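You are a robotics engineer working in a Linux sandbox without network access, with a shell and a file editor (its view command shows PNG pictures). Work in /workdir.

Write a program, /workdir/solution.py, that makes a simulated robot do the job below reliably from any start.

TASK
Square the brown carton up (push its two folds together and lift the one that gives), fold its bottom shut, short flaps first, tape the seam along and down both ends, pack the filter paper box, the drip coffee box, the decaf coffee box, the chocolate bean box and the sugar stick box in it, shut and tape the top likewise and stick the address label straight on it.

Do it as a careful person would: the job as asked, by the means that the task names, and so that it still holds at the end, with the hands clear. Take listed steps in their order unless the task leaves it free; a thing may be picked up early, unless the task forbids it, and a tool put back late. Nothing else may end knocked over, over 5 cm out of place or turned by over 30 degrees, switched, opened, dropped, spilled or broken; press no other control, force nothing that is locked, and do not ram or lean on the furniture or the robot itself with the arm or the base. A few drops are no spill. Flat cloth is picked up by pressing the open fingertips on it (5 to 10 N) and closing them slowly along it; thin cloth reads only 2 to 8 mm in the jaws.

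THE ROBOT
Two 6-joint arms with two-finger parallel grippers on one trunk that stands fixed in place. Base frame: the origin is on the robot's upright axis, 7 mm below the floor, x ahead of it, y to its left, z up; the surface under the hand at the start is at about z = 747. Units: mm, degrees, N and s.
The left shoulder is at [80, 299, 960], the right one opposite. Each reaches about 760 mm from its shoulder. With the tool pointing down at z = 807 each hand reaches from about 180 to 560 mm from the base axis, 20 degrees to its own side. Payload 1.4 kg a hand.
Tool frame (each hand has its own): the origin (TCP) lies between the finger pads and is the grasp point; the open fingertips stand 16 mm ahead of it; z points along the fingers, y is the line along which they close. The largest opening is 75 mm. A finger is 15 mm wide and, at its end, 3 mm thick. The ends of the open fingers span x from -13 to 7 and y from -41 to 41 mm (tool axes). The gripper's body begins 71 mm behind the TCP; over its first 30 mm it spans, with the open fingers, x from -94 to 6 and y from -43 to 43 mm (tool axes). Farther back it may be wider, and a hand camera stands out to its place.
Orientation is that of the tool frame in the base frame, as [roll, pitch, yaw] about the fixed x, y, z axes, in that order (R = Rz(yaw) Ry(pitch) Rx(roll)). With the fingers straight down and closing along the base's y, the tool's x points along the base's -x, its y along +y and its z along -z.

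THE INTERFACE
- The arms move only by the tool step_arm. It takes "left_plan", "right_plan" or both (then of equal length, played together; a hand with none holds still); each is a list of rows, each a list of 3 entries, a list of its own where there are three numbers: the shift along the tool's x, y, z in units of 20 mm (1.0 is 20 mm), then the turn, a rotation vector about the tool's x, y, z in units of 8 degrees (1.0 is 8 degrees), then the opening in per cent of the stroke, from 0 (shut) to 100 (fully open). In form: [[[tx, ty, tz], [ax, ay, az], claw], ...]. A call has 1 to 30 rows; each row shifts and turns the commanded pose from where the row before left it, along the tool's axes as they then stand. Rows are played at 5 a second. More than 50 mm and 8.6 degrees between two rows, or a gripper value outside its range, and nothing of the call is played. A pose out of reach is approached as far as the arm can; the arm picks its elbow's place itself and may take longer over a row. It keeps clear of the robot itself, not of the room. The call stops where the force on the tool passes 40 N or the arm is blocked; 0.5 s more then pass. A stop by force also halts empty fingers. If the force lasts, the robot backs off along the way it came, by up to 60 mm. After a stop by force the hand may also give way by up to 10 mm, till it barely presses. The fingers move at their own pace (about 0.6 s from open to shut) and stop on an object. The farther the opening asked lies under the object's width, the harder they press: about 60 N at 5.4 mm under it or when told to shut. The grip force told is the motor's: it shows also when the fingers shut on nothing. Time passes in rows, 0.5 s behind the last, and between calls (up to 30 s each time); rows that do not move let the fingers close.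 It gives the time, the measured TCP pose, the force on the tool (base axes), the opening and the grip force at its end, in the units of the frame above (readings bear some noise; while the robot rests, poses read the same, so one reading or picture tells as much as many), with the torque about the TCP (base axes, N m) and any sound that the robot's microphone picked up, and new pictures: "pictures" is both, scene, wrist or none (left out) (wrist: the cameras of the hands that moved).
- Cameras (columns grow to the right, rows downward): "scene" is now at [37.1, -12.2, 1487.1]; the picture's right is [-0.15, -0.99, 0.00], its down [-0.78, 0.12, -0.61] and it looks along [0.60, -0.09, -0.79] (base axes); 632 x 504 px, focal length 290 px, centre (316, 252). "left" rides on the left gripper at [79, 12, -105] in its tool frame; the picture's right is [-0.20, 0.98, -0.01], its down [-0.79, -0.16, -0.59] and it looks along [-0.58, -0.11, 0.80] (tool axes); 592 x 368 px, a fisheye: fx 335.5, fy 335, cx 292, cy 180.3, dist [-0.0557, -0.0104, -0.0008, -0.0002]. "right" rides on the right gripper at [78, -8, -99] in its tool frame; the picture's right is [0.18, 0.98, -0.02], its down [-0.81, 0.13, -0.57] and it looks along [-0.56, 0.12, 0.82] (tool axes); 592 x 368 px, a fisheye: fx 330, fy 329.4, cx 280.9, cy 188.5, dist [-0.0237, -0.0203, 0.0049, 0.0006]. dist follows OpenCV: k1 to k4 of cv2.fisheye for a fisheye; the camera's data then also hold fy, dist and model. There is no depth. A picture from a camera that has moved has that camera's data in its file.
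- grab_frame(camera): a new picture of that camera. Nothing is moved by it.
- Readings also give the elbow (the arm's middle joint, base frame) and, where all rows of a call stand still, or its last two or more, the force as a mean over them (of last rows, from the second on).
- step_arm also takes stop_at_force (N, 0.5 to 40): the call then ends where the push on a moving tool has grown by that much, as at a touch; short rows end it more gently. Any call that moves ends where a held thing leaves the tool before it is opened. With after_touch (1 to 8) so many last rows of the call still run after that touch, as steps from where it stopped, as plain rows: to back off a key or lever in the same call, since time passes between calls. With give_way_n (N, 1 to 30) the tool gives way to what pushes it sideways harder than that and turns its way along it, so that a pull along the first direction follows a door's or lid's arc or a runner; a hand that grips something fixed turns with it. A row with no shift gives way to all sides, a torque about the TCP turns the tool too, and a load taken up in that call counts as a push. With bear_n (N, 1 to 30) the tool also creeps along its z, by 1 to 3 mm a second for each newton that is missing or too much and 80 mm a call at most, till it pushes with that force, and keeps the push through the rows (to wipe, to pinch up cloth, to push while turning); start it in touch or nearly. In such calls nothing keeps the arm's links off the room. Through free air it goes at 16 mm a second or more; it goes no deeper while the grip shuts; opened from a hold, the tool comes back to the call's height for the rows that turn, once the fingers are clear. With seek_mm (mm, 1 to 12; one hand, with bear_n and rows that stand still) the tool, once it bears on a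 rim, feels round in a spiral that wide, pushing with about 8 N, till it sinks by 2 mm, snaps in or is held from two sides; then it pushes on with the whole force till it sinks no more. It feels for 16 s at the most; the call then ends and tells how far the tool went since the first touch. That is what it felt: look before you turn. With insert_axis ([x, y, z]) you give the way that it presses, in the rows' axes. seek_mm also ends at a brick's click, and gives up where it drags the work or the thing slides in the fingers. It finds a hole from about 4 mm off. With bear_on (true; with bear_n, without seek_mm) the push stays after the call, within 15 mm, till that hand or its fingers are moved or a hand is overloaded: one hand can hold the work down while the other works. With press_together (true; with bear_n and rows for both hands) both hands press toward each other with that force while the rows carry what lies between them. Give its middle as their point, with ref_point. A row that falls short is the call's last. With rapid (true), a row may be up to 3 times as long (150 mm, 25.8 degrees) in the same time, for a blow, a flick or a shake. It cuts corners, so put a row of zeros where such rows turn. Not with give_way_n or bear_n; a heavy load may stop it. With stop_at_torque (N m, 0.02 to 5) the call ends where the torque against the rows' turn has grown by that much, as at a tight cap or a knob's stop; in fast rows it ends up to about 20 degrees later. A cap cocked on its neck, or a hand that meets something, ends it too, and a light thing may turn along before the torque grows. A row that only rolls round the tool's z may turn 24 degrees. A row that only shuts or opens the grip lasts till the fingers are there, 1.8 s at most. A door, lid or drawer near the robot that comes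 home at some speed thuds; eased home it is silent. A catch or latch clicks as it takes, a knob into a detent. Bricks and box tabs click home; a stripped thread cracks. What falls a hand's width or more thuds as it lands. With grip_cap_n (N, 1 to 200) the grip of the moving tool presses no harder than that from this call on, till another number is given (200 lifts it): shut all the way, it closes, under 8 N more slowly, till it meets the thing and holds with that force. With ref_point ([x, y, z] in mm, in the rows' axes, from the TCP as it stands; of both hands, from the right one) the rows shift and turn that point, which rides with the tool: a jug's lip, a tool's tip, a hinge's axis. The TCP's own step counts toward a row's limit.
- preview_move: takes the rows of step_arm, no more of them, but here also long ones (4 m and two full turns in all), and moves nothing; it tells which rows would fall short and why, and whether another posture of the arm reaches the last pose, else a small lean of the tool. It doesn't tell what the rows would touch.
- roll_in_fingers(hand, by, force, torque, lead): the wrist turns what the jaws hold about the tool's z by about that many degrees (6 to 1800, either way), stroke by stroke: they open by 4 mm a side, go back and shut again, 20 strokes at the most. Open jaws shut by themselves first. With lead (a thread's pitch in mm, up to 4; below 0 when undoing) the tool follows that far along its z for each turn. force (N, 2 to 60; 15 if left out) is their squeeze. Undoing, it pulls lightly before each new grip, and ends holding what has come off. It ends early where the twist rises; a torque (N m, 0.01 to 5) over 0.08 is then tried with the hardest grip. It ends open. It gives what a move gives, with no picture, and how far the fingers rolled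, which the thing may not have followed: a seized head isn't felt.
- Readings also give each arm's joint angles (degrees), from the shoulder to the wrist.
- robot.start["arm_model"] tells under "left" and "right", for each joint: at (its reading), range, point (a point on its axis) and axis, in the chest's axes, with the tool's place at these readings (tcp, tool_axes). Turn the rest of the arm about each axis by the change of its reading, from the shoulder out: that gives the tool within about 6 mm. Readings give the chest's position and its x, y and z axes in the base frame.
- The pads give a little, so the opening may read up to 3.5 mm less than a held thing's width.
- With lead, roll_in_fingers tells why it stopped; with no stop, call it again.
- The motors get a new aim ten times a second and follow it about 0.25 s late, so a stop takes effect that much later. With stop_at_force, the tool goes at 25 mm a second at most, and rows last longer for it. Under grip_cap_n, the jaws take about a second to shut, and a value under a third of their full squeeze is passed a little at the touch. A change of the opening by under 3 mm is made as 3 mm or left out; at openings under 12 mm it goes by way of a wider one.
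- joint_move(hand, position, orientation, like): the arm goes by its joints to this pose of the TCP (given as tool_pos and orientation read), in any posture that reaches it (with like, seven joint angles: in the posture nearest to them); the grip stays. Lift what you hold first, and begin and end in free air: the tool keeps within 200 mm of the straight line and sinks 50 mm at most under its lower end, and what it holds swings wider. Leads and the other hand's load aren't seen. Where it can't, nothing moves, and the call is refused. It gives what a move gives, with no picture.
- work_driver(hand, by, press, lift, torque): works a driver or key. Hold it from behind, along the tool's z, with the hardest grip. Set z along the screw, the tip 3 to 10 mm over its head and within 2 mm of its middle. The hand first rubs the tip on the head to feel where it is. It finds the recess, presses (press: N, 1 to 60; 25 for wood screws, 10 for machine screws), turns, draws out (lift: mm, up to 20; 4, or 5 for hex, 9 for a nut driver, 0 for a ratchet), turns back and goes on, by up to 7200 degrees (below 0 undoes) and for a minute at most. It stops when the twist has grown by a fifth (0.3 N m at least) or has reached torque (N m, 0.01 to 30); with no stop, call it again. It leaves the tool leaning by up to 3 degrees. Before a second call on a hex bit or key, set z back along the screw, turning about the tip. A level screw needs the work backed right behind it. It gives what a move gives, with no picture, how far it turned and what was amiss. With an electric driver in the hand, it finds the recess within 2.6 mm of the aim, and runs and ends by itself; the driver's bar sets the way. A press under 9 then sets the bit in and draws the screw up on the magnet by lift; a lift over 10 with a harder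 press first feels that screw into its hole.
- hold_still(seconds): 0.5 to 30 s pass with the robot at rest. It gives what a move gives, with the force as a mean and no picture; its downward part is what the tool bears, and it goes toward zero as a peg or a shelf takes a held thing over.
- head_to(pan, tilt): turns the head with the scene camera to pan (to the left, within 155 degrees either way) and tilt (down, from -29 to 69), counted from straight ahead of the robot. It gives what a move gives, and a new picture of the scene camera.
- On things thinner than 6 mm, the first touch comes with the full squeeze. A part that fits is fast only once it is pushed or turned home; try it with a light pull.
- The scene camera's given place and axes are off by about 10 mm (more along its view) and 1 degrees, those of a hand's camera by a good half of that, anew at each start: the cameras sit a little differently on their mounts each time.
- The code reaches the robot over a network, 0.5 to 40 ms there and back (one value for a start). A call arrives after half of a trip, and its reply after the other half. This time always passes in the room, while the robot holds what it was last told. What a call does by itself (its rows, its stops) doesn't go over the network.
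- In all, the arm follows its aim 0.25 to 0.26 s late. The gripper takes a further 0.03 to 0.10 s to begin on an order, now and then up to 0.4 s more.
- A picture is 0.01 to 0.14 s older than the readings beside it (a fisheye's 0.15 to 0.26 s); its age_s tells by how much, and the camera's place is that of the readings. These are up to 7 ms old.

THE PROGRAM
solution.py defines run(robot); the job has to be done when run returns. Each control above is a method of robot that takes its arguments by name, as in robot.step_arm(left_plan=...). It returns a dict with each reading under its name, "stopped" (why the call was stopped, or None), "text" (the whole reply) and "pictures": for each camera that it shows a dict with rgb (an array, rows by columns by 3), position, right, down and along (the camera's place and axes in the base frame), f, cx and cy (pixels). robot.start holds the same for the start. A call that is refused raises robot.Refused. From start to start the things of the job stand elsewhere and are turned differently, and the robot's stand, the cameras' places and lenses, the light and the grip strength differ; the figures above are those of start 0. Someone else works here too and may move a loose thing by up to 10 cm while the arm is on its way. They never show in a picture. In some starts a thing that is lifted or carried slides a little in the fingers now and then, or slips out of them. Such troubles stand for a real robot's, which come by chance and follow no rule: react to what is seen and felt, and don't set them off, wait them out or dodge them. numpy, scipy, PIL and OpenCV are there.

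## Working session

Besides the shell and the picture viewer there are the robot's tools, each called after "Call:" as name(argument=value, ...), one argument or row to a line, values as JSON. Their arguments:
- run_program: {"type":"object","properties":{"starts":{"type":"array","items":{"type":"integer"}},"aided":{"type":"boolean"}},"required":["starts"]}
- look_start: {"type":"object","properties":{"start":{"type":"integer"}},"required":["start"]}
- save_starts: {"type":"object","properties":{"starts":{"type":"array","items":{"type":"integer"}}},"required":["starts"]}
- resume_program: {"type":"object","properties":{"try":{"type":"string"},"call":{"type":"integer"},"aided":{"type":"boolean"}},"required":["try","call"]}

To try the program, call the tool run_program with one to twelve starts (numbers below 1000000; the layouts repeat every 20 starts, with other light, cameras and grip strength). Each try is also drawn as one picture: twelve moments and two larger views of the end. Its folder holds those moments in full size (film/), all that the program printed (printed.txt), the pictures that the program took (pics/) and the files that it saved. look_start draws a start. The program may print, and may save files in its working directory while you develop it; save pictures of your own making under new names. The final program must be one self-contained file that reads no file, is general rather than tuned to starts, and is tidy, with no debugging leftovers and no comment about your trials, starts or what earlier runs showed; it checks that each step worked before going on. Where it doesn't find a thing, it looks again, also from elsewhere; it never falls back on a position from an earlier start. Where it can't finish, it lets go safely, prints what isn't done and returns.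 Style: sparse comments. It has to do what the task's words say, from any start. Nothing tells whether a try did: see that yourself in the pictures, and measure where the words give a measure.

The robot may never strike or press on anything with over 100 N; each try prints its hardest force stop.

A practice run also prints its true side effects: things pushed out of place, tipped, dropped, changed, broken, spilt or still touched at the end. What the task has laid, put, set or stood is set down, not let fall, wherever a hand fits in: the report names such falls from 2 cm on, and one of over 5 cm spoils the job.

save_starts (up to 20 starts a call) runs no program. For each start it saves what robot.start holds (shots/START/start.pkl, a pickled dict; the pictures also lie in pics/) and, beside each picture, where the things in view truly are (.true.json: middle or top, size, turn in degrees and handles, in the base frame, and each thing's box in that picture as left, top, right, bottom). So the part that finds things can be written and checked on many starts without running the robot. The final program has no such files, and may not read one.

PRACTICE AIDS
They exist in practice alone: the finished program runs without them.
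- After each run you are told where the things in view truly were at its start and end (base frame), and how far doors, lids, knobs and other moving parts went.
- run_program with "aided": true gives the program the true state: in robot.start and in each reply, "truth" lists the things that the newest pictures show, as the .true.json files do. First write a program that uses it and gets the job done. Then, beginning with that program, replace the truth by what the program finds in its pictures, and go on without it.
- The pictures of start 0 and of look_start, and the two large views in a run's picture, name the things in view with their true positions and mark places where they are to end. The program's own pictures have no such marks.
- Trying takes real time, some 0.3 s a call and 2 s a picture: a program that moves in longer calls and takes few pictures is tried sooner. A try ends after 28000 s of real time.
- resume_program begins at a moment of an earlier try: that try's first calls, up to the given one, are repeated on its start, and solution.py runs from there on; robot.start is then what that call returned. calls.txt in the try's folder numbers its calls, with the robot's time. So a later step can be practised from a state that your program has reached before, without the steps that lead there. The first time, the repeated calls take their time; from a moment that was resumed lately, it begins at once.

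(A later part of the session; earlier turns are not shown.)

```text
truly, at the start (base frame, mm): brown carton middle [364.0, 28.0, 746.0], turned -81.0 degrees; filter paper box middle [612.0, 305.0, 758.0], turned 68.0 degrees; brown carton inside top [320.0, 21.0, 823.0], turned -81.0 degrees; drip coffee box middle [251.0, 254.0, 764.0], turned 71.0 degrees; decaf coffee box middle [486.0, 280.0, 764.0], turned 80.0 degrees; chocolate bean box middle [557.0, -51.0, 761.0], turned -75.0 degrees; sugar stick box middle [367.0, 349.0, 759.0], turned -88.0 degrees; address label middle [323.0, -442.0, 820.0], turned -118.0 degrees; brown carton back bottom flap middle [299.0, -134.0, 755.0], turned to 0.0 degrees (shut 90.0, open 0.0); brown carton front bottom flap middle [276.0, 14.0, 746.0], turned to 0.0 degrees (shut 90.0, open 0.0); brown carton back wall middle [387.0, -121.0, 755.0], turned to 178.0 degrees (shut 90.0, open 0.0); brown carton left bottom flap middle [275.0, 50.0, 753.0], turned to 0.0 degrees (shut 90.0, open 0.0); brown carton left wall middle [359.0, 62.0, 753.0], turned to 2.0 degrees (shut 90.0, open 0.0); slate coaster middle [382.0, 660.0, 748.0], turned 44.0 degrees; brown carton back top flap middle [475.0, -107.0, 755.0], turned to 0.0 degrees (shut 90.0, open 0.0); brown carton front top flap middle [452.0, 41.0, 746.0], turned to 0.0 degrees (shut 90.0, open 0.0)
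truly, at the end (base frame, mm): brown carton middle [569.0, 95.0, 797.0], turned -93.0 degrees; address label middle [465.0, 97.0, 849.0], turned -4.0 degrees; label feeder middle [352.0, -458.0, 782.0], turned -118.0 degrees; slate coaster middle [382.0, 660.0, 748.0], turned 44.0 degrees; red tape gun middle [399.0, -278.0, 773.0], turned -8.0 degrees; roast sample tin middle [327.0, -772.0, 775.0], turned -91.0 degrees; riser knob middle [417.0, -769.0, 753.0], turned -91.0 degrees; brown carton left wall middle [498.0, 213.0, 797.0], turned to 92.4 degrees (shut 90.0, open 0.0); brown carton left top flap middle [494.0, 175.0, 844.0], turned to 89.9 degrees (shut 90.0, open 0.0); roast sample tin middle [326.0, -847.0, 775.0], turned -91.0 degrees
truly, parts that move: brown carton back bottom flap turns from 90 (shut) to 0 (open) degrees: 0 at the start, -1.4 to 90.6 on the way, 90.1 at the end; brown carton front bottom flap turns from 90 (shut) to 0 (open) degrees: 0 at the start, -4.1 to 90.6 on the way, 90 at the end; brown carton back wall turns from 90 (shut) to 0 (open) degrees: 178 at the start, 45 to 178 on the way, 87.6 at the end; brown carton left bottom flap turns from 90 (shut) to 0 (open) degrees: 0 at the start, 0 to 165.8 on the way, 89.9 at the end; brown carton left wall turns from 90 (shut) to 0 (open) degrees: 2 at the start, 2 to 135 on the way, 92.4 at the end; brown carton back top flap turns from 90 (shut) to 0 (open) degrees: 0 at the start, 0 to 90.3 on the way, 90.3 at the end; brown carton front top flap turns from 90 (shut) to 0 (open) degrees: 0 at the start, 0 to 90.4 on the way, 90.2 at the end; brown carton left top flap turns from 90 (shut) to 0 (open) degrees: 0 at the start, 0 to 109.3 on the way, 89.9 at the end
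Trouble: the tape does not cover the seam.

start 227: the program ran to its end; ended at 1666 s after 924 calls; force stops 0; side effects: none; picture: runs/079_start227/film.png
truly, at the start (base frame, mm): filter paper box middle [532.0, 443.0, 762.0], turned 11.0 degrees; brown carton inside top [494.0, 94.0, 826.0], turned -117.0 degrees; drip coffee box middle [362.0, 181.0, 768.0], turned 91.0 degrees; decaf coffee box middle [548.0, 301.0, 768.0], turned -42.0 degrees; chocolate bean box middle [418.0, 423.0, 765.0], turned -76.0 degrees; sugar stick box middle [717.0, 412.0, 763.0], turned -6.0 degrees; address label middle [416.0, -454.0, 823.0], turned -100.0 degrees; brown carton back bottom flap middle [386.0, -19.0, 759.0], turned to 0.0 degrees (shut 90.0, open 0.0); brown carton right bottom flap middle [373.0, -52.0, 752.0], turned to -0.0 degrees (shut 90.0, open 0.0); brown carton back wall middle [465.0, -60.0, 759.0], turned to 178.0 degrees (shut 90.0, open 0.0); brown carton front bottom flap middle [454.0, 114.0, 750.0], turned to 0.0 degrees (shut 90.0, open 0.0); brown carton left bottom flap middle [474.0, 143.0, 756.0], turned to 0.0 degrees (shut 90.0, open 0.0); brown carton back top flap middle [543.0, -101.0, 759.0], turned to 0.0 degrees (shut 90.0, open 0.0); brown carton left wall middle [549.0, 104.0, 756.0], turned to 2.0 degrees (shut 90.0, open 0.0); slate coaster middle [483.0, 689.0, 752.0], turned 25.0 degrees; brown carton front top flap middle [612.0, 32.0, 750.0], turned to 0.0 degrees (shut 90.0, open 0.0)
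truly, at the end (base frame, mm): brown carton middle [571.0, 95.0, 800.0], turned -93.0 degrees; label feeder middle [448.0, -460.0, 785.0], turned -100.0 degrees; slate coaster middle [483.0, 689.0, 752.0], turned 25.0 degrees; brown carton left wall middle [501.0, 214.0, 800.0], turned to 92.3 degrees (shut 90.0, open 0.0); roast sample tin middle [479.0, -760.0, 779.0], turned -90.0 degrees; brown carton left top flap middle [497.0, 176.0, 847.0], turned to 89.9 degrees (shut 90.0, open 0.0)
truly, parts that move: brown carton back bottom flap turns from 90 (shut) to 0 (open) degrees: 0 at the start, -1.4 to 90.6 on the way, 90 at the end; brown carton right bottom flap turns from 90 (shut) to 0 (open) degrees: -0 at the start, -0 to 168.3 on the way, 89.7 at the end; brown carton back wall turns from 90 (shut) to 0 (open) degrees: 178 at the start, 45 to 178 on the way, 87.7 at the end; brown carton front bottom flap turns from 90 (shut) to 0 (open) degrees: 0 at the start, -5 to 90.6 on the way, 90 at the end; brown carton left bottom flap turns from 90 (shut) to 0 (open) degrees: 0 at the start, 0 to 165.5 on the way, 89.7 at the end; brown carton back top flap turns from 90 (shut) to 0 (open) degrees: 0 at the start, 0 to 90.3 on the way, 90.3 at the end; brown carton left wall turns from 90 (shut) to 0 (open) degrees: 2 at the start, 2 to 106 on the way, 92.3 at the end; brown carton front top flap turns from 90 (shut) to 0 (open) degrees: 0 at the start, 0 to 90.3 on the way, 90.2 at the end
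Trouble: the long flaps do not fold.

start 10: the program ran to its end; ended at 1525 s after 816 calls; force stops 0; side effects: none; picture: runs/079_start10/film.png
truly, at the start (base frame, mm): brown carton middle [391.0, 27.0, 733.0], turned -94.0 degrees; filter paper box middle [277.0, 240.0, 745.0], turned 21.0 degrees; brown carton inside top [347.0, 30.0, 809.0], turned -94.0 degrees; drip coffee box middle [318.0, 398.0, 751.0], turned 101.0 degrees; decaf coffee box middle [520.0, 273.0, 751.0], turned -7.0 degrees; chocolate bean box middle [475.0, 165.0, 748.0], turned -22.0 degrees; sugar stick box middle [514.0, 363.0, 746.0], turned 55.0 degrees; address label middle [320.0, -512.0, 806.0], turned -88.0 degrees; brown carton back bottom flap middle [291.0, -116.0, 742.0], turned to 0.0 degrees (shut 90.0, open 0.0); brown carton back wall middle [380.0, -123.0, 742.0], turned to 178.0 degrees (shut 90.0, open 0.0); brown carton front bottom flap middle [303.0, 34.0, 733.0], turned to 0.0 degrees (shut 90.0, open 0.0); brown carton left bottom flap middle [309.0, 68.0, 739.0], turned to 0.0 degrees (shut 90.0, open 0.0); brown carton left wall middle [394.0, 62.0, 739.0], turned to 2.0 degrees (shut 90.0, open 0.0); brown carton back top flap middle [469.0, -129.0, 742.0], turned to 0.0 degrees (shut 90.0, open 0.0); brown carton front top flap middle [480.0, 20.0, 733.0], turned to 0.0 degrees (shut 90.0, open 0.0); brown carton left top flap middle [479.0, 55.0, 739.0], turned to 0.0 degrees (shut 90.0, open 0.0)
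truly, at the end (base frame, mm): brown carton middle [570.0, 103.0, 783.0], turned -93.0 degrees; address label middle [463.0, 109.0, 836.0], turned -4.0 degrees; label feeder middle [353.0, -510.0, 768.0], turned -88.0 degrees; red tape gun middle [370.0, -291.0, 760.0], turned 1.0 degrees; slate coaster middle [395.0, 657.0, 735.0], turned -47.0 degrees; roast sample tin middle [231.0, -794.0, 762.0], turned -96.0 degrees; riser knob middle [321.0, -800.0, 740.0], turned -96.0 degrees; roast sample tin middle [223.0, -869.0, 762.0], turned -96.0 degrees; brown carton left wall middle [500.0, 223.0, 783.0], turned to 92.3 degrees (shut 90.0, open 0.0); brown carton left top flap middle [496.0, 185.0, 830.0], turned to 90.0 degrees (shut 90.0, open 0.0)
truly, parts that move: brown carton back bottom flap turns from 90 (shut) to 0 (open) degrees: 0 at the start, -1.5 to 90.6 on the way, 90.1 at the end; brown carton back wall turns from 90 (shut) to 0 (open) degrees: 178 at the start, 45 to 178 on the way, 87.7 at the end; brown carton front bottom flap turns from 90 (shut) to 0 (open) degrees: 0 at the start, -5.6 to 90.6 on the way, 90.1 at the end; brown carton left bottom flap turns from 90 (shut) to 0 (open) degrees: 0 at the start, 0 to 164.6 on the way, 90 at the end; brown carton left wall turns from 90 (shut) to 0 (open) degrees: 2 at the start, 2 to 135 on the way, 92.3 at the end; brown carton back top flap turns from 90 (shut) to 0 (open) degrees: 0 at the start, 0 to 90.3 on the way, 90.3 at the end; brown carton front top flap turns from 90 (shut) to 0 (open) degrees: 0 at the start, -0.4 to 90.3 on the way, 90.2 at the end; brown carton left top flap turns from 90 (shut) to 0 (open) degrees: 0 at the start, 0 to 108.6 on the way, 90 at the end

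start 233: the program ran to its end; ended at 1134 s after 576 calls; force stops 0; side effects: none; picture: runs/079_start233/film.png
truly, at the start (base frame, mm): brown carton middle [428.0, 175.0, 742.0], turned -72.0 degrees; filter paper box middle [425.0, 499.0, 755.0], turned -152.0 degrees; brown carton inside top [385.0, 161.0, 819.0], turned -72.0 degrees; drip coffee box middle [292.0, 434.0, 761.0], turned -10.0 degrees; decaf coffee box middle [433.0, 380.0, 761.0], turned 36.0 degrees; chocolate bean box middle [568.0, 323.0, 758.0], turned 143.0 degrees; sugar stick box middle [235.0, 265.0, 756.0], turned 68.0 degrees; address label middle [380.0, -372.0, 816.0], turned -72.0 degrees; brown carton back bottom flap middle [390.0, 5.0, 751.0], turned to 0.0 degrees (shut 90.0, open 0.0); brown carton front bottom flap middle [343.0, 148.0, 742.0], turned to 0.0 degrees (shut 90.0, open 0.0); brown carton left bottom flap middle [336.0, 182.0, 749.0], turned to 0.0 degrees (shut 90.0, open 0.0); brown carton back wall middle [474.0, 33.0, 751.0], turned to 178.0 degrees (shut 90.0, open 0.0); brown carton left wall middle [417.0, 208.0, 749.0], turned to 2.0 degrees (shut 90.0, open 0.0); red tape gun middle [466.0, -186.0, 770.0], turned 15.0 degrees; brown carton back top flap middle [559.0, 60.0, 751.0], turned to 0.0 degrees (shut 90.0, open 0.0); brown carton front top flap middle [512.0, 203.0, 742.0], turned to 0.0 degrees (shut 90.0, open 0.0)
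truly, at the end (base frame, mm): sugar stick box middle [706.0, 500.0, 761.0], turned -115.0 degrees; address label middle [380.0, -372.0, 816.0], turned -72.0 degrees; label feeder middle [412.0, -362.0, 778.0], turned -72.0 degrees; roast sample tin middle [416.0, -670.0, 772.0], turned -86.0 degrees; roast sample tin middle [421.0, -745.0, 772.0], turned -86.0 degrees; slate coaster middle [364.0, 815.0, 745.0], turned -13.0 degrees
truly, parts that move: brown carton back bottom flap turns from 90 (shut) to 0 (open) degrees: 0 at the start, -1.4 to 90.8 on the way, 90.3 at the end; brown carton front bottom flap turns from 90 (shut) to 0 (open) degrees: 0 at the start, -4.1 to 90.7 on the way, 90.3 at the end; brown carton left bottom flap turns from 90 (shut) to 0 (open) degrees: 0 at the start, 0 to 166.1 on the way, 90 at the end; brown carton back wall turns from 90 (shut) to 0 (open) degrees: 178 at the start, 45 to 178 on the way, 87.6 at the end; brown carton left wall turns from 90 (shut) to 0 (open) degrees: 2 at the start, 2 to 135 on the way, 92.4 at the end; brown carton back top flap turns from 90 (shut) to 0 (open) degrees: 0 at the start, 0 to 1.4 on the way, 0.9 at the end; brown carton front top flap turns from 90 (shut) to 0 (open) degrees: 0 at the start, 0 to 3.5 on the way, 0.1 at the end; brown carton left top flap turns from 90 (shut) to 0 (open) degrees: 0 at the start, 0 to 0.8 on the way, 0.2 at the end
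Trouble: stopped in row 6 (left hand): the held thing left the tool; the commanded pose is now the measured one.
Trouble: the drip coffee box does not go down into its place.
Trouble: stopped in row 17 (left hand): the held thing left the tool; the commanded pose is now the measured one.
Trouble: the left hand missed the sugar stick box.

start 234: the program ran to its end; ended at 1836 s after 975 calls; force stops 0; side effects: none; picture: runs/079_start234/film.png
truly, at the start (base frame, mm): brown carton middle [522.0, 124.0, 733.0], turned -91.0 degrees; filter paper box middle [623.0, 397.0, 745.0], turned -27.0 degrees; brown carton inside top [477.0, 124.0, 809.0], turned -91.0 degrees; drip coffee box middle [528.0, 298.0, 751.0], turned -19.0 degrees; decaf coffee box middle [510.0, 453.0, 751.0], turned -164.0 degrees; chocolate bean box middle [700.0, 189.0, 748.0], turned 25.0 degrees; sugar stick box middle [405.0, 401.0, 746.0], turned 147.0 degrees; address label middle [482.0, -361.0, 806.0], turned -91.0 degrees; brown carton back bottom flap middle [431.0, -25.0, 742.0], turned to 0.0 degrees (shut 90.0, open 0.0); brown carton front bottom flap middle [433.0, 125.0, 733.0], turned to 0.0 degrees (shut 90.0, open 0.0); brown carton left bottom flap middle [438.0, 160.0, 739.0], turned to 0.0 degrees (shut 90.0, open 0.0); brown carton back wall middle [519.0, -26.0, 742.0], turned to 178.0 degrees (shut 90.0, open 0.0); brown carton left wall middle [523.0, 159.0, 739.0], turned to 2.0 degrees (shut 90.0, open 0.0); brown carton back top flap middle [608.0, -28.0, 742.0], turned to 0.0 degrees (shut 90.0, open 0.0); brown carton left top flap middle [608.0, 157.0, 739.0], turned to 0.0 degrees (shut 90.0, open 0.0); red tape gun middle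 [553.0, -222.0, 760.0], turned 9.0 degrees
truly, at the end (base frame, mm): address label middle [482.0, -361.0, 806.0], turned -91.0 degrees; label feeder middle [515.0, -361.0, 768.0], turned -91.0 degrees; roast sample tin middle [473.0, -700.0, 762.0], turned -91.0 degrees
truly, parts that move: brown carton back bottom flap turns from 90 (shut) to 0 (open) degrees: 0 at the start, -1.4 to 90.6 on the way, 90 at the end; brown carton front bottom flap turns from 90 (shut) to 0 (open) degrees: 0 at the start, -4.2 to 90.6 on the way, 90 at the end; brown carton left bottom flap turns from 90 (shut) to 0 (open) degrees: 0 at the start, 0 to 166.4 on the way, 90 at the end; brown carton back wall turns from 90 (shut) to 0 (open) degrees: 178 at the start, 45 to 178 on the way, 87.7 at the end; brown carton left wall turns from 90 (shut) to 0 (open) degrees: 2 at the start, 2 to 135 on the way, 92.3 at the end; brown carton back top flap turns from 90 (shut) to 0 (open) degrees: 0 at the start, 0 to 90.3 on the way, 90.3 at the end; brown carton left top flap turns from 90 (shut) to 0 (open) degrees: 0 at the start, 0 to 109.1 on the way, 90 at the end; brown carton front top flap turns from 90 (shut) to 0 (open) degrees: 0 at the start, -0.2 to 90.3 on the way, 90.3 at the end
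Trouble: the filter paper box is not where it was.
Trouble: the tape does not cover the seam.
Trouble: the tape does not cover the seam.
Trouble: the tape gun is not seen in the right hand.
Trouble: the tape does not cover the seam.

start 235: the program ran to its end; ended at 1958 s after 1050 calls; force stops 0; side effects: none; picture: runs/079_start235/film.png
truly, at the start (base frame, mm): brown carton middle [404.0, 87.0, 737.0], turned -77.0 degrees; filter paper box middle [512.0, 452.0, 749.0], turned -61.0 degrees; brown carton inside top [360.0, 77.0, 814.0], turned -77.0 degrees; drip coffee box middle [732.0, 356.0, 755.0], turned -79.0 degrees; decaf coffee box middle [548.0, 263.0, 755.0], turned 20.0 degrees; chocolate bean box middle [644.0, 258.0, 752.0], turned 92.0 degrees; sugar stick box middle [351.0, 238.0, 750.0], turned 174.0 degrees; address label middle [441.0, -405.0, 810.0], turned -101.0 degrees; brown carton back bottom flap middle [351.0, -79.0, 746.0], turned to 0.0 degrees (shut 90.0, open 0.0); brown carton front bottom flap middle [317.0, 67.0, 737.0], turned to 0.0 degrees (shut 90.0, open 0.0); brown carton left bottom flap middle [313.0, 102.0, 743.0], turned to 0.0 degrees (shut 90.0, open 0.0); brown carton back wall middle [438.0, -59.0, 746.0], turned to 178.0 degrees (shut 90.0, open 0.0); brown carton left wall middle [396.0, 121.0, 743.0], turned to 2.0 degrees (shut 90.0, open 0.0); brown carton left top flap middle [479.0, 140.0, 743.0], turned to 0.0 degrees (shut 90.0, open 0.0); brown carton back top flap middle [524.0, -39.0, 746.0], turned to 0.0 degrees (shut 90.0, open 0.0); brown carton front top flap middle [490.0, 107.0, 737.0], turned to 0.0 degrees (shut 90.0, open 0.0)
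truly, at the end (base frame, mm): brown carton middle [556.0, 89.0, 787.0], turned -95.0 degrees; brown carton inside top [479.0, 95.0, 743.0], turned -95.0 degrees; label feeder middle [474.0, -412.0, 773.0], turned -101.0 degrees; roast sample tin middle [452.0, -718.0, 766.0], turned -90.0 degrees; brown carton left wall middle [488.0, 210.0, 787.0], turned to 92.3 degrees (shut 90.0, open 0.0); brown carton left top flap middle [484.0, 172.0, 834.0], turned to 90.0 degrees (shut 90.0, open 0.0)
truly, parts that move: brown carton back bottom flap turns from 90 (shut) to 0 (open) degrees: 0 at the start, -1.4 to 90.6 on the way, 90 at the end; brown carton front bottom flap turns from 90 (shut) to 0 (open) degrees: 0 at the start, -5.1 to 90.6 on the way, 90 at the end; brown carton left bottom flap turns from 90 (shut) to 0 (open) degrees: 0 at the start, 0 to 164.8 on the way, 89.9 at the end; brown carton back wall turns from 90 (shut) to 0 (open) degrees: 178 at the start, 45 to 178 on the way, 87.7 at the end; brown carton left wall turns from 90 (shut) to 0 (open) degrees: 2 at the start, 2 to 135 on the way, 92.3 at the end; brown carton left top flap turns from 90 (shut) to 0 (open) degrees: 0 at the start, 0 to 111.8 on the way, 90 at the end; brown carton back top flap turns from 90 (shut) to 0 (open) degrees: 0 at the start, -0.6 to 90.3 on the way, 90.3 at the end; brown carton front top flap turns from 90 (shut) to 0 (open) degrees: 0 at the start, 0 to 90.3 on the way, 90.2 at the end
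Trouble: the long flaps do not fold.
Trouble: the tape does not take on the carton.

start 16: the program ran to its end; ended at 836 s after 437 calls; force stops 0; side effects: none; picture: runs/079_start16/film.png
truly, at the start (base frame, mm): filter paper box middle [467.0, 252.0, 751.0], turned -142.0 degrees; brown carton inside top [470.0, 82.0, 816.0], turned -101.0 degrees; drip coffee box middle [695.0, 86.0, 757.0], turned -82.0 degrees; decaf coffee box middle [611.0, 336.0, 757.0], turned 14.0 degrees; chocolate bean box middle [472.0, 468.0, 754.0], turned -146.0 degrees; sugar stick box middle [672.0, 237.0, 752.0], turned 15.0 degrees; address label middle [592.0, -439.0, 812.0], turned -75.0 degrees; brown carton back bottom flap middle [399.0, -57.0, 748.0], turned to 0.0 degrees (shut 90.0, open 0.0); brown carton right bottom flap middle [396.0, -92.0, 742.0], turned to -0.0 degrees (shut 90.0, open 0.0); brown carton left bottom flap middle [436.0, 124.0, 746.0], turned to 0.0 degrees (shut 90.0, open 0.0); brown carton front bottom flap middle [426.0, 90.0, 739.0], turned to 0.0 degrees (shut 90.0, open 0.0); brown carton back wall middle [486.0, -73.0, 748.0], turned to 178.0 degrees (shut 90.0, open 0.0); brown carton left wall middle [520.0, 109.0, 746.0], turned to 2.0 degrees (shut 90.0, open 0.0); red tape gun middle [492.0, -253.0, 766.0], turned -7.0 degrees; brown carton back top flap middle [574.0, -90.0, 748.0], turned to 0.0 degrees (shut 90.0, open 0.0); brown carton left top flap middle [603.0, 93.0, 746.0], turned to 0.0 degrees (shut 90.0, open 0.0)
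truly, at the end (base frame, mm): address label middle [592.0, -439.0, 812.0], turned -75.0 degrees; roast sample tin middle [471.0, -737.0, 768.0], turned -90.0 degrees; red tape gun middle [496.0, -254.0, 766.0], turned -6.0 degrees
truly, parts that move: brown carton back bottom flap turns from 90 (shut) to 0 (open) degrees: 0 at the start, -1.4 to 90.7 on the way, 52.6 at the end; brown carton right bottom flap turns from 90 (shut) to 0 (open) degrees: -0 at the start, -0.1 to 169.2 on the way, 100.7 at the end; brown carton left bottom flap turns from 90 (shut) to 0 (open) degrees: 0 at the start, 0 to 165.5 on the way, 98.6 at the end; brown carton front bottom flap turns from 90 (shut) to 0 (open) degrees: 0 at the start, -4.4 to 90.6 on the way, 52.6 at the end; brown carton back wall turns from 90 (shut) to 0 (open) degrees: 178 at the start, 45 to 178 on the way, 87.6 at the end; brown carton left wall turns from 90 (shut) to 0 (open) degrees: 2 at the start, 2 to 135 on the way, 92.4 at the end; brown carton back top flap turns from 90 (shut) to 0 (open) degrees: 0 at the start, 0 to 3.9 on the way, 0.5 at the end; brown carton left top flap turns from 90 (shut) to 0 (open) degrees: 0 at the start, -0.5 to 0 on the way, -0.5 at the end
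Trouble: stopped in row 10 (right hand): the arm was blocked (hand on something outside); the commanded pose is now the measured one.
Trouble: the tape gun is not seen in the right hand.
Trouble: the tape gun is not seen in the right hand.
Trouble: the tape gun is not seen in the right hand.
Trouble: the tape gun is not seen in the right hand.

start 237: the program ran to its end; ended at 1631 s after 963 calls; force stops 0; side effects: none; picture: runs/079_start237/film.png
truly, at the start (base frame, mm): brown carton middle [359.0, 160.0, 744.0], turned -91.0 degrees; filter paper box middle [316.0, 493.0, 756.0], turned -42.0 degrees; brown carton inside top [314.0, 160.0, 821.0], turned -91.0 degrees; drip coffee box middle [563.0, 357.0, 762.0], turned -92.0 degrees; decaf coffee box middle [559.0, 493.0, 762.0], turned -62.0 degrees; chocolate bean box middle [406.0, 351.0, 759.0], turned 61.0 degrees; sugar stick box middle [265.0, 384.0, 757.0], turned 64.0 degrees; address label middle [473.0, -351.0, 817.0], turned -102.0 degrees; brown carton back bottom flap middle [269.0, 11.0, 753.0], turned to 0.0 degrees (shut 90.0, open 0.0); brown carton back wall middle [358.0, 10.0, 753.0], turned to 178.0 degrees (shut 90.0, open 0.0); brown carton front bottom flap middle [270.0, 160.0, 744.0], turned to 0.0 degrees (shut 90.0, open 0.0); brown carton left bottom flap middle [274.0, 196.0, 751.0], turned to 0.0 degrees (shut 90.0, open 0.0); brown carton back top flap middle [446.0, 9.0, 753.0], turned to 0.0 degrees (shut 90.0, open 0.0); brown carton left wall middle [359.0, 195.0, 751.0], turned to 2.0 degrees (shut 90.0, open 0.0); brown carton front top flap middle [448.0, 159.0, 744.0], turned to 0.0 degrees (shut 90.0, open 0.0); brown carton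 left top flap middle [444.0, 194.0, 751.0], turned to 0.0 degrees (shut 90.0, open 0.0)
truly, at the end (base frame, mm): brown carton middle [581.0, 138.0, 795.0], turned -83.0 degrees; filter paper box middle [493.0, 176.0, 763.0], turned 97.0 degrees; brown carton inside top [504.0, 128.0, 750.0], turned -83.0 degrees; drip coffee box middle [463.0, 65.0, 769.0], turned 97.0 degrees; decaf coffee box middle [528.0, 71.0, 769.0], turned -84.0 degrees; chocolate bean box middle [496.0, 170.0, 794.0], turned -82.0 degrees; sugar stick box middle [521.0, 81.0, 804.0], turned -84.0 degrees; address label middle [473.0, -351.0, 817.0], turned -102.0 degrees; roast sample tin middle [384.0, -679.0, 773.0], turned -89.0 degrees; label feeder middle [505.0, -358.0, 780.0], turned -102.0 degrees; roast sample tin middle [386.0, -754.0, 773.0], turned -89.0 degrees; riser knob middle [474.0, -673.0, 751.0], turned -89.0 degrees; riser knob middle [475.0, -726.0, 751.0], turned -89.0 degrees; riser post middle [559.0, -678.0, 804.0], turned -89.0 degrees; brown carton back top flap middle [438.0, 120.0, 882.0], turned to 14.6 degrees (shut 90.0, open 0.0); roast sample tin middle [388.0, -829.0, 773.0], turned -89.0 degrees
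truly, parts that move: brown carton back bottom flap turns from 90 (shut) to 0 (open) degrees: 0 at the start, -1.4 to 91 on the way, 90 at the end; brown carton back wall turns from 90 (shut) to 0 (open) degrees: 178 at the start, 45 to 178 on the way, 89.9 at the end; brown carton front bottom flap turns from 90 (shut) to 0 (open) degrees: 0 at the start, -3.9 to 91 on the way, 90 at the end; brown carton left bottom flap turns from 90 (shut) to 0 (open) degrees: 0 at the start, 0 to 165.6 on the way, 90 at the end; brown carton back top flap turns from 90 (shut) to 0 (open) degrees: 0 at the start, 0 to 35.5 on the way, 14.6 at the end; brown carton left wall turns from 90 (shut) to 0 (open) degrees: 2 at the start, 2 to 113.1 on the way, 90.1 at the end; brown carton front top flap turns from 90 (shut) to 0 (open) degrees: 0 at the start, 0 to 1.9 on the way, 0.1 at the end; brown carton left top flap turns from 90 (shut) to 0 (open) degrees: 0 at the start, 0 to 110 on the way, 79.6 at the end
Trouble: the tape gun is not seen in the right hand.
Trouble: the long flaps do not fold.
Trouble: the long flaps do not fold.
Trouble: the long flaps do not fold.
Trouble: the long flaps do not fold.

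start 19: the program ran to its end; ended at 1029 s after 520 calls; force stops 0; side effects: none; picture: runs/079_start19/film.png
truly, at the start (base frame, mm): brown carton middle [453.0, 51.0, 751.0], turned -79.0 degrees; filter paper box middle [604.0, 338.0, 764.0], turned 106.0 degrees; brown carton inside top [409.0, 42.0, 828.0], turned -79.0 degrees; drip coffee box middle [490.0, 414.0, 770.0], turned -164.0 degrees; decaf coffee box middle [624.0, 152.0, 770.0], turned 144.0 degrees; chocolate bean box middle [452.0, 256.0, 767.0], turned 63.0 degrees; sugar stick box middle [346.0, 280.0, 765.0], turned 2.0 degrees; address label middle [488.0, -471.0, 825.0], turned -81.0 degrees; brown carton front bottom flap middle [366.0, 34.0, 751.0], turned to 0.0 degrees (shut 90.0, open 0.0); brown carton back bottom flap middle [394.0, -113.0, 761.0], turned to 0.0 degrees (shut 90.0, open 0.0); brown carton left bottom flap middle [363.0, 69.0, 758.0], turned to 0.0 degrees (shut 90.0, open 0.0); brown carton back wall middle [481.0, -96.0, 761.0], turned to 178.0 degrees (shut 90.0, open 0.0); brown carton left wall middle [447.0, 85.0, 758.0], turned to 2.0 degrees (shut 90.0, open 0.0); slate coaster middle [328.0, 694.0, 754.0], turned 24.0 degrees; brown carton front top flap middle [541.0, 67.0, 751.0], turned to 0.0 degrees (shut 90.0, open 0.0); brown carton left top flap middle [530.0, 101.0, 758.0], turned to 0.0 degrees (shut 90.0, open 0.0)
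truly, at the end (base frame, mm): brown carton middle [537.0, 136.0, 802.0], turned -93.0 degrees; drip coffee box middle [855.0, 339.0, 770.0], turned 171.0 degrees; chocolate bean box middle [401.0, 483.0, 767.0], turned 105.0 degrees; address label middle [488.0, -471.0, 825.0], turned -81.0 degrees; brown carton left top flap middle [467.0, 249.0, 888.0], turned to 0.1 degrees (shut 90.0, open 0.0); label feeder middle [520.0, -465.0, 787.0], turned -81.0 degrees; brown carton left wall middle [466.0, 249.0, 803.0], turned to 87.6 degrees (shut 90.0, open 0.0); red tape gun middle [510.0, -286.0, 779.0], turned 37.0 degrees; size sign middle [498.0, 758.0, 785.0], turned -66.0 degrees
truly, parts that move: brown carton front bottom flap turns from 90 (shut) to 0 (open) degrees: 0 at the start, -1.9 to 90.6 on the way, 90.4 at the end; brown carton back bottom flap turns from 90 (shut) to 0 (open) degrees: 0 at the start, -1.6 to 90.6 on the way, 89.5 at the end; brown carton left bottom flap turns from 90 (shut) to 0 (open) degrees: 0 at the start, 0 to 161.5 on the way, 90.1 at the end; brown carton back wall turns from 90 (shut) to 0 (open) degrees: 178 at the start, 45 to 178 on the way, 92.4 at the end; brown carton left wall turns from 90 (shut) to 0 (open) degrees: 2 at the start, 2 to 135 on the way, 87.6 at the end; brown carton front top flap turns from 90 (shut) to 0 (open) degrees: 0 at the start, -0.4 to 1.5 on the way, -0.3 at the end; brown carton left top flap turns from 90 (shut) to 0 (open) degrees: 0 at the start, 0 to 0.1 on the way, 0.1 at the end; brown carton back top flap turns from 90 (shut) to 0 (open) degrees: 0 at the start, 0 to 1.3 on the way, 1.1 at the end
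Trouble: the tape gun's roller has lost its way on the carton.
Trouble: stopped in row 18 (left hand): the held thing left the tool; the commanded pose is now the measured one.
Trouble: the left hand cannot reach [820. 340. 827.].
Trouble: the left hand cannot reach [821. 340. 827.].
Trouble: the left hand cannot reach [820. 340. 827.].
```

```bash
cd /workdir && ls && wc -l src/*.py && cat lg && cat mk.sh
```

```text
L
__pycache__
an1.py
an10.py
an11.py
an12.py
an13.py
an14.py
an2.py
an3.py
an4.py
an5.py
an6.py
an7.py
an8.py
an9.py
ba.py
ba2.py
ba3.py
cal
ck
crop.py
cst.py
dbg.py
dbg2.py
dev.py
dry.py
dryall.sh
dsum
ed.py
evc.py
exp
lay.py
lf
lg
mk.sh
mkseen.py
mont.py
mv.py
old
pics
pv.py
recal.py
runs
sfm.py
shots
solution.py
src
start0
t.py
t1.py
t2.py
t3.py
tsee.py
v
vw.py
   292 src/boxes.py
   192 src/calib.py
    51 src/cam.py
   261 src/fold.py
   148 src/kin.py
   205 src/label.py
   113 src/main.py
    95 src/move.py
   224 src/plan.py
   228 src/rig.py
   424 src/see.py
   214 src/tape.py
   103 src/things.py
  2550 total
#!/bin/bash
# lg run start [fromstep] [tostep] ; T=1 shows tape lines
f=/workdir/runs/$1_start$2/log.txt; [ $1 = d ] && f=/tmp/dry_start$2/log.txt
awk -v a=${3:-1} -v b=${4:-99} '/^STEP/{s=$2} s>=a&&s<=b' $f | { [ -n "$T" ] && cat || grep -v '^>'; } | grep -vE '^(flap |  fist|calib|\{.left)' | sed -E 's/ +/ /g; s/\[ /[/g; s/ \]/]/g; s/\. / /g; s/\.\]/]/g; s/-0([] ])/0\1/g; s/ (coffee|paper|bean|stick) box//g; s/; the commanded pose is now the measured one//; s/<genexpr>:[0-9]+ //; s/ tilt (0|90) *$//' | cut -c1-${W:-150}
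#!/bin/bash
cd /workdir; cat $(for f in $(cat src/ORDER); do echo src/$f.py; done) exp/common.py exp/$1.py > solution.py; python3 -m py_compile solution.py; python3 dry.py $2 | tail -3; date +%H:%M
```

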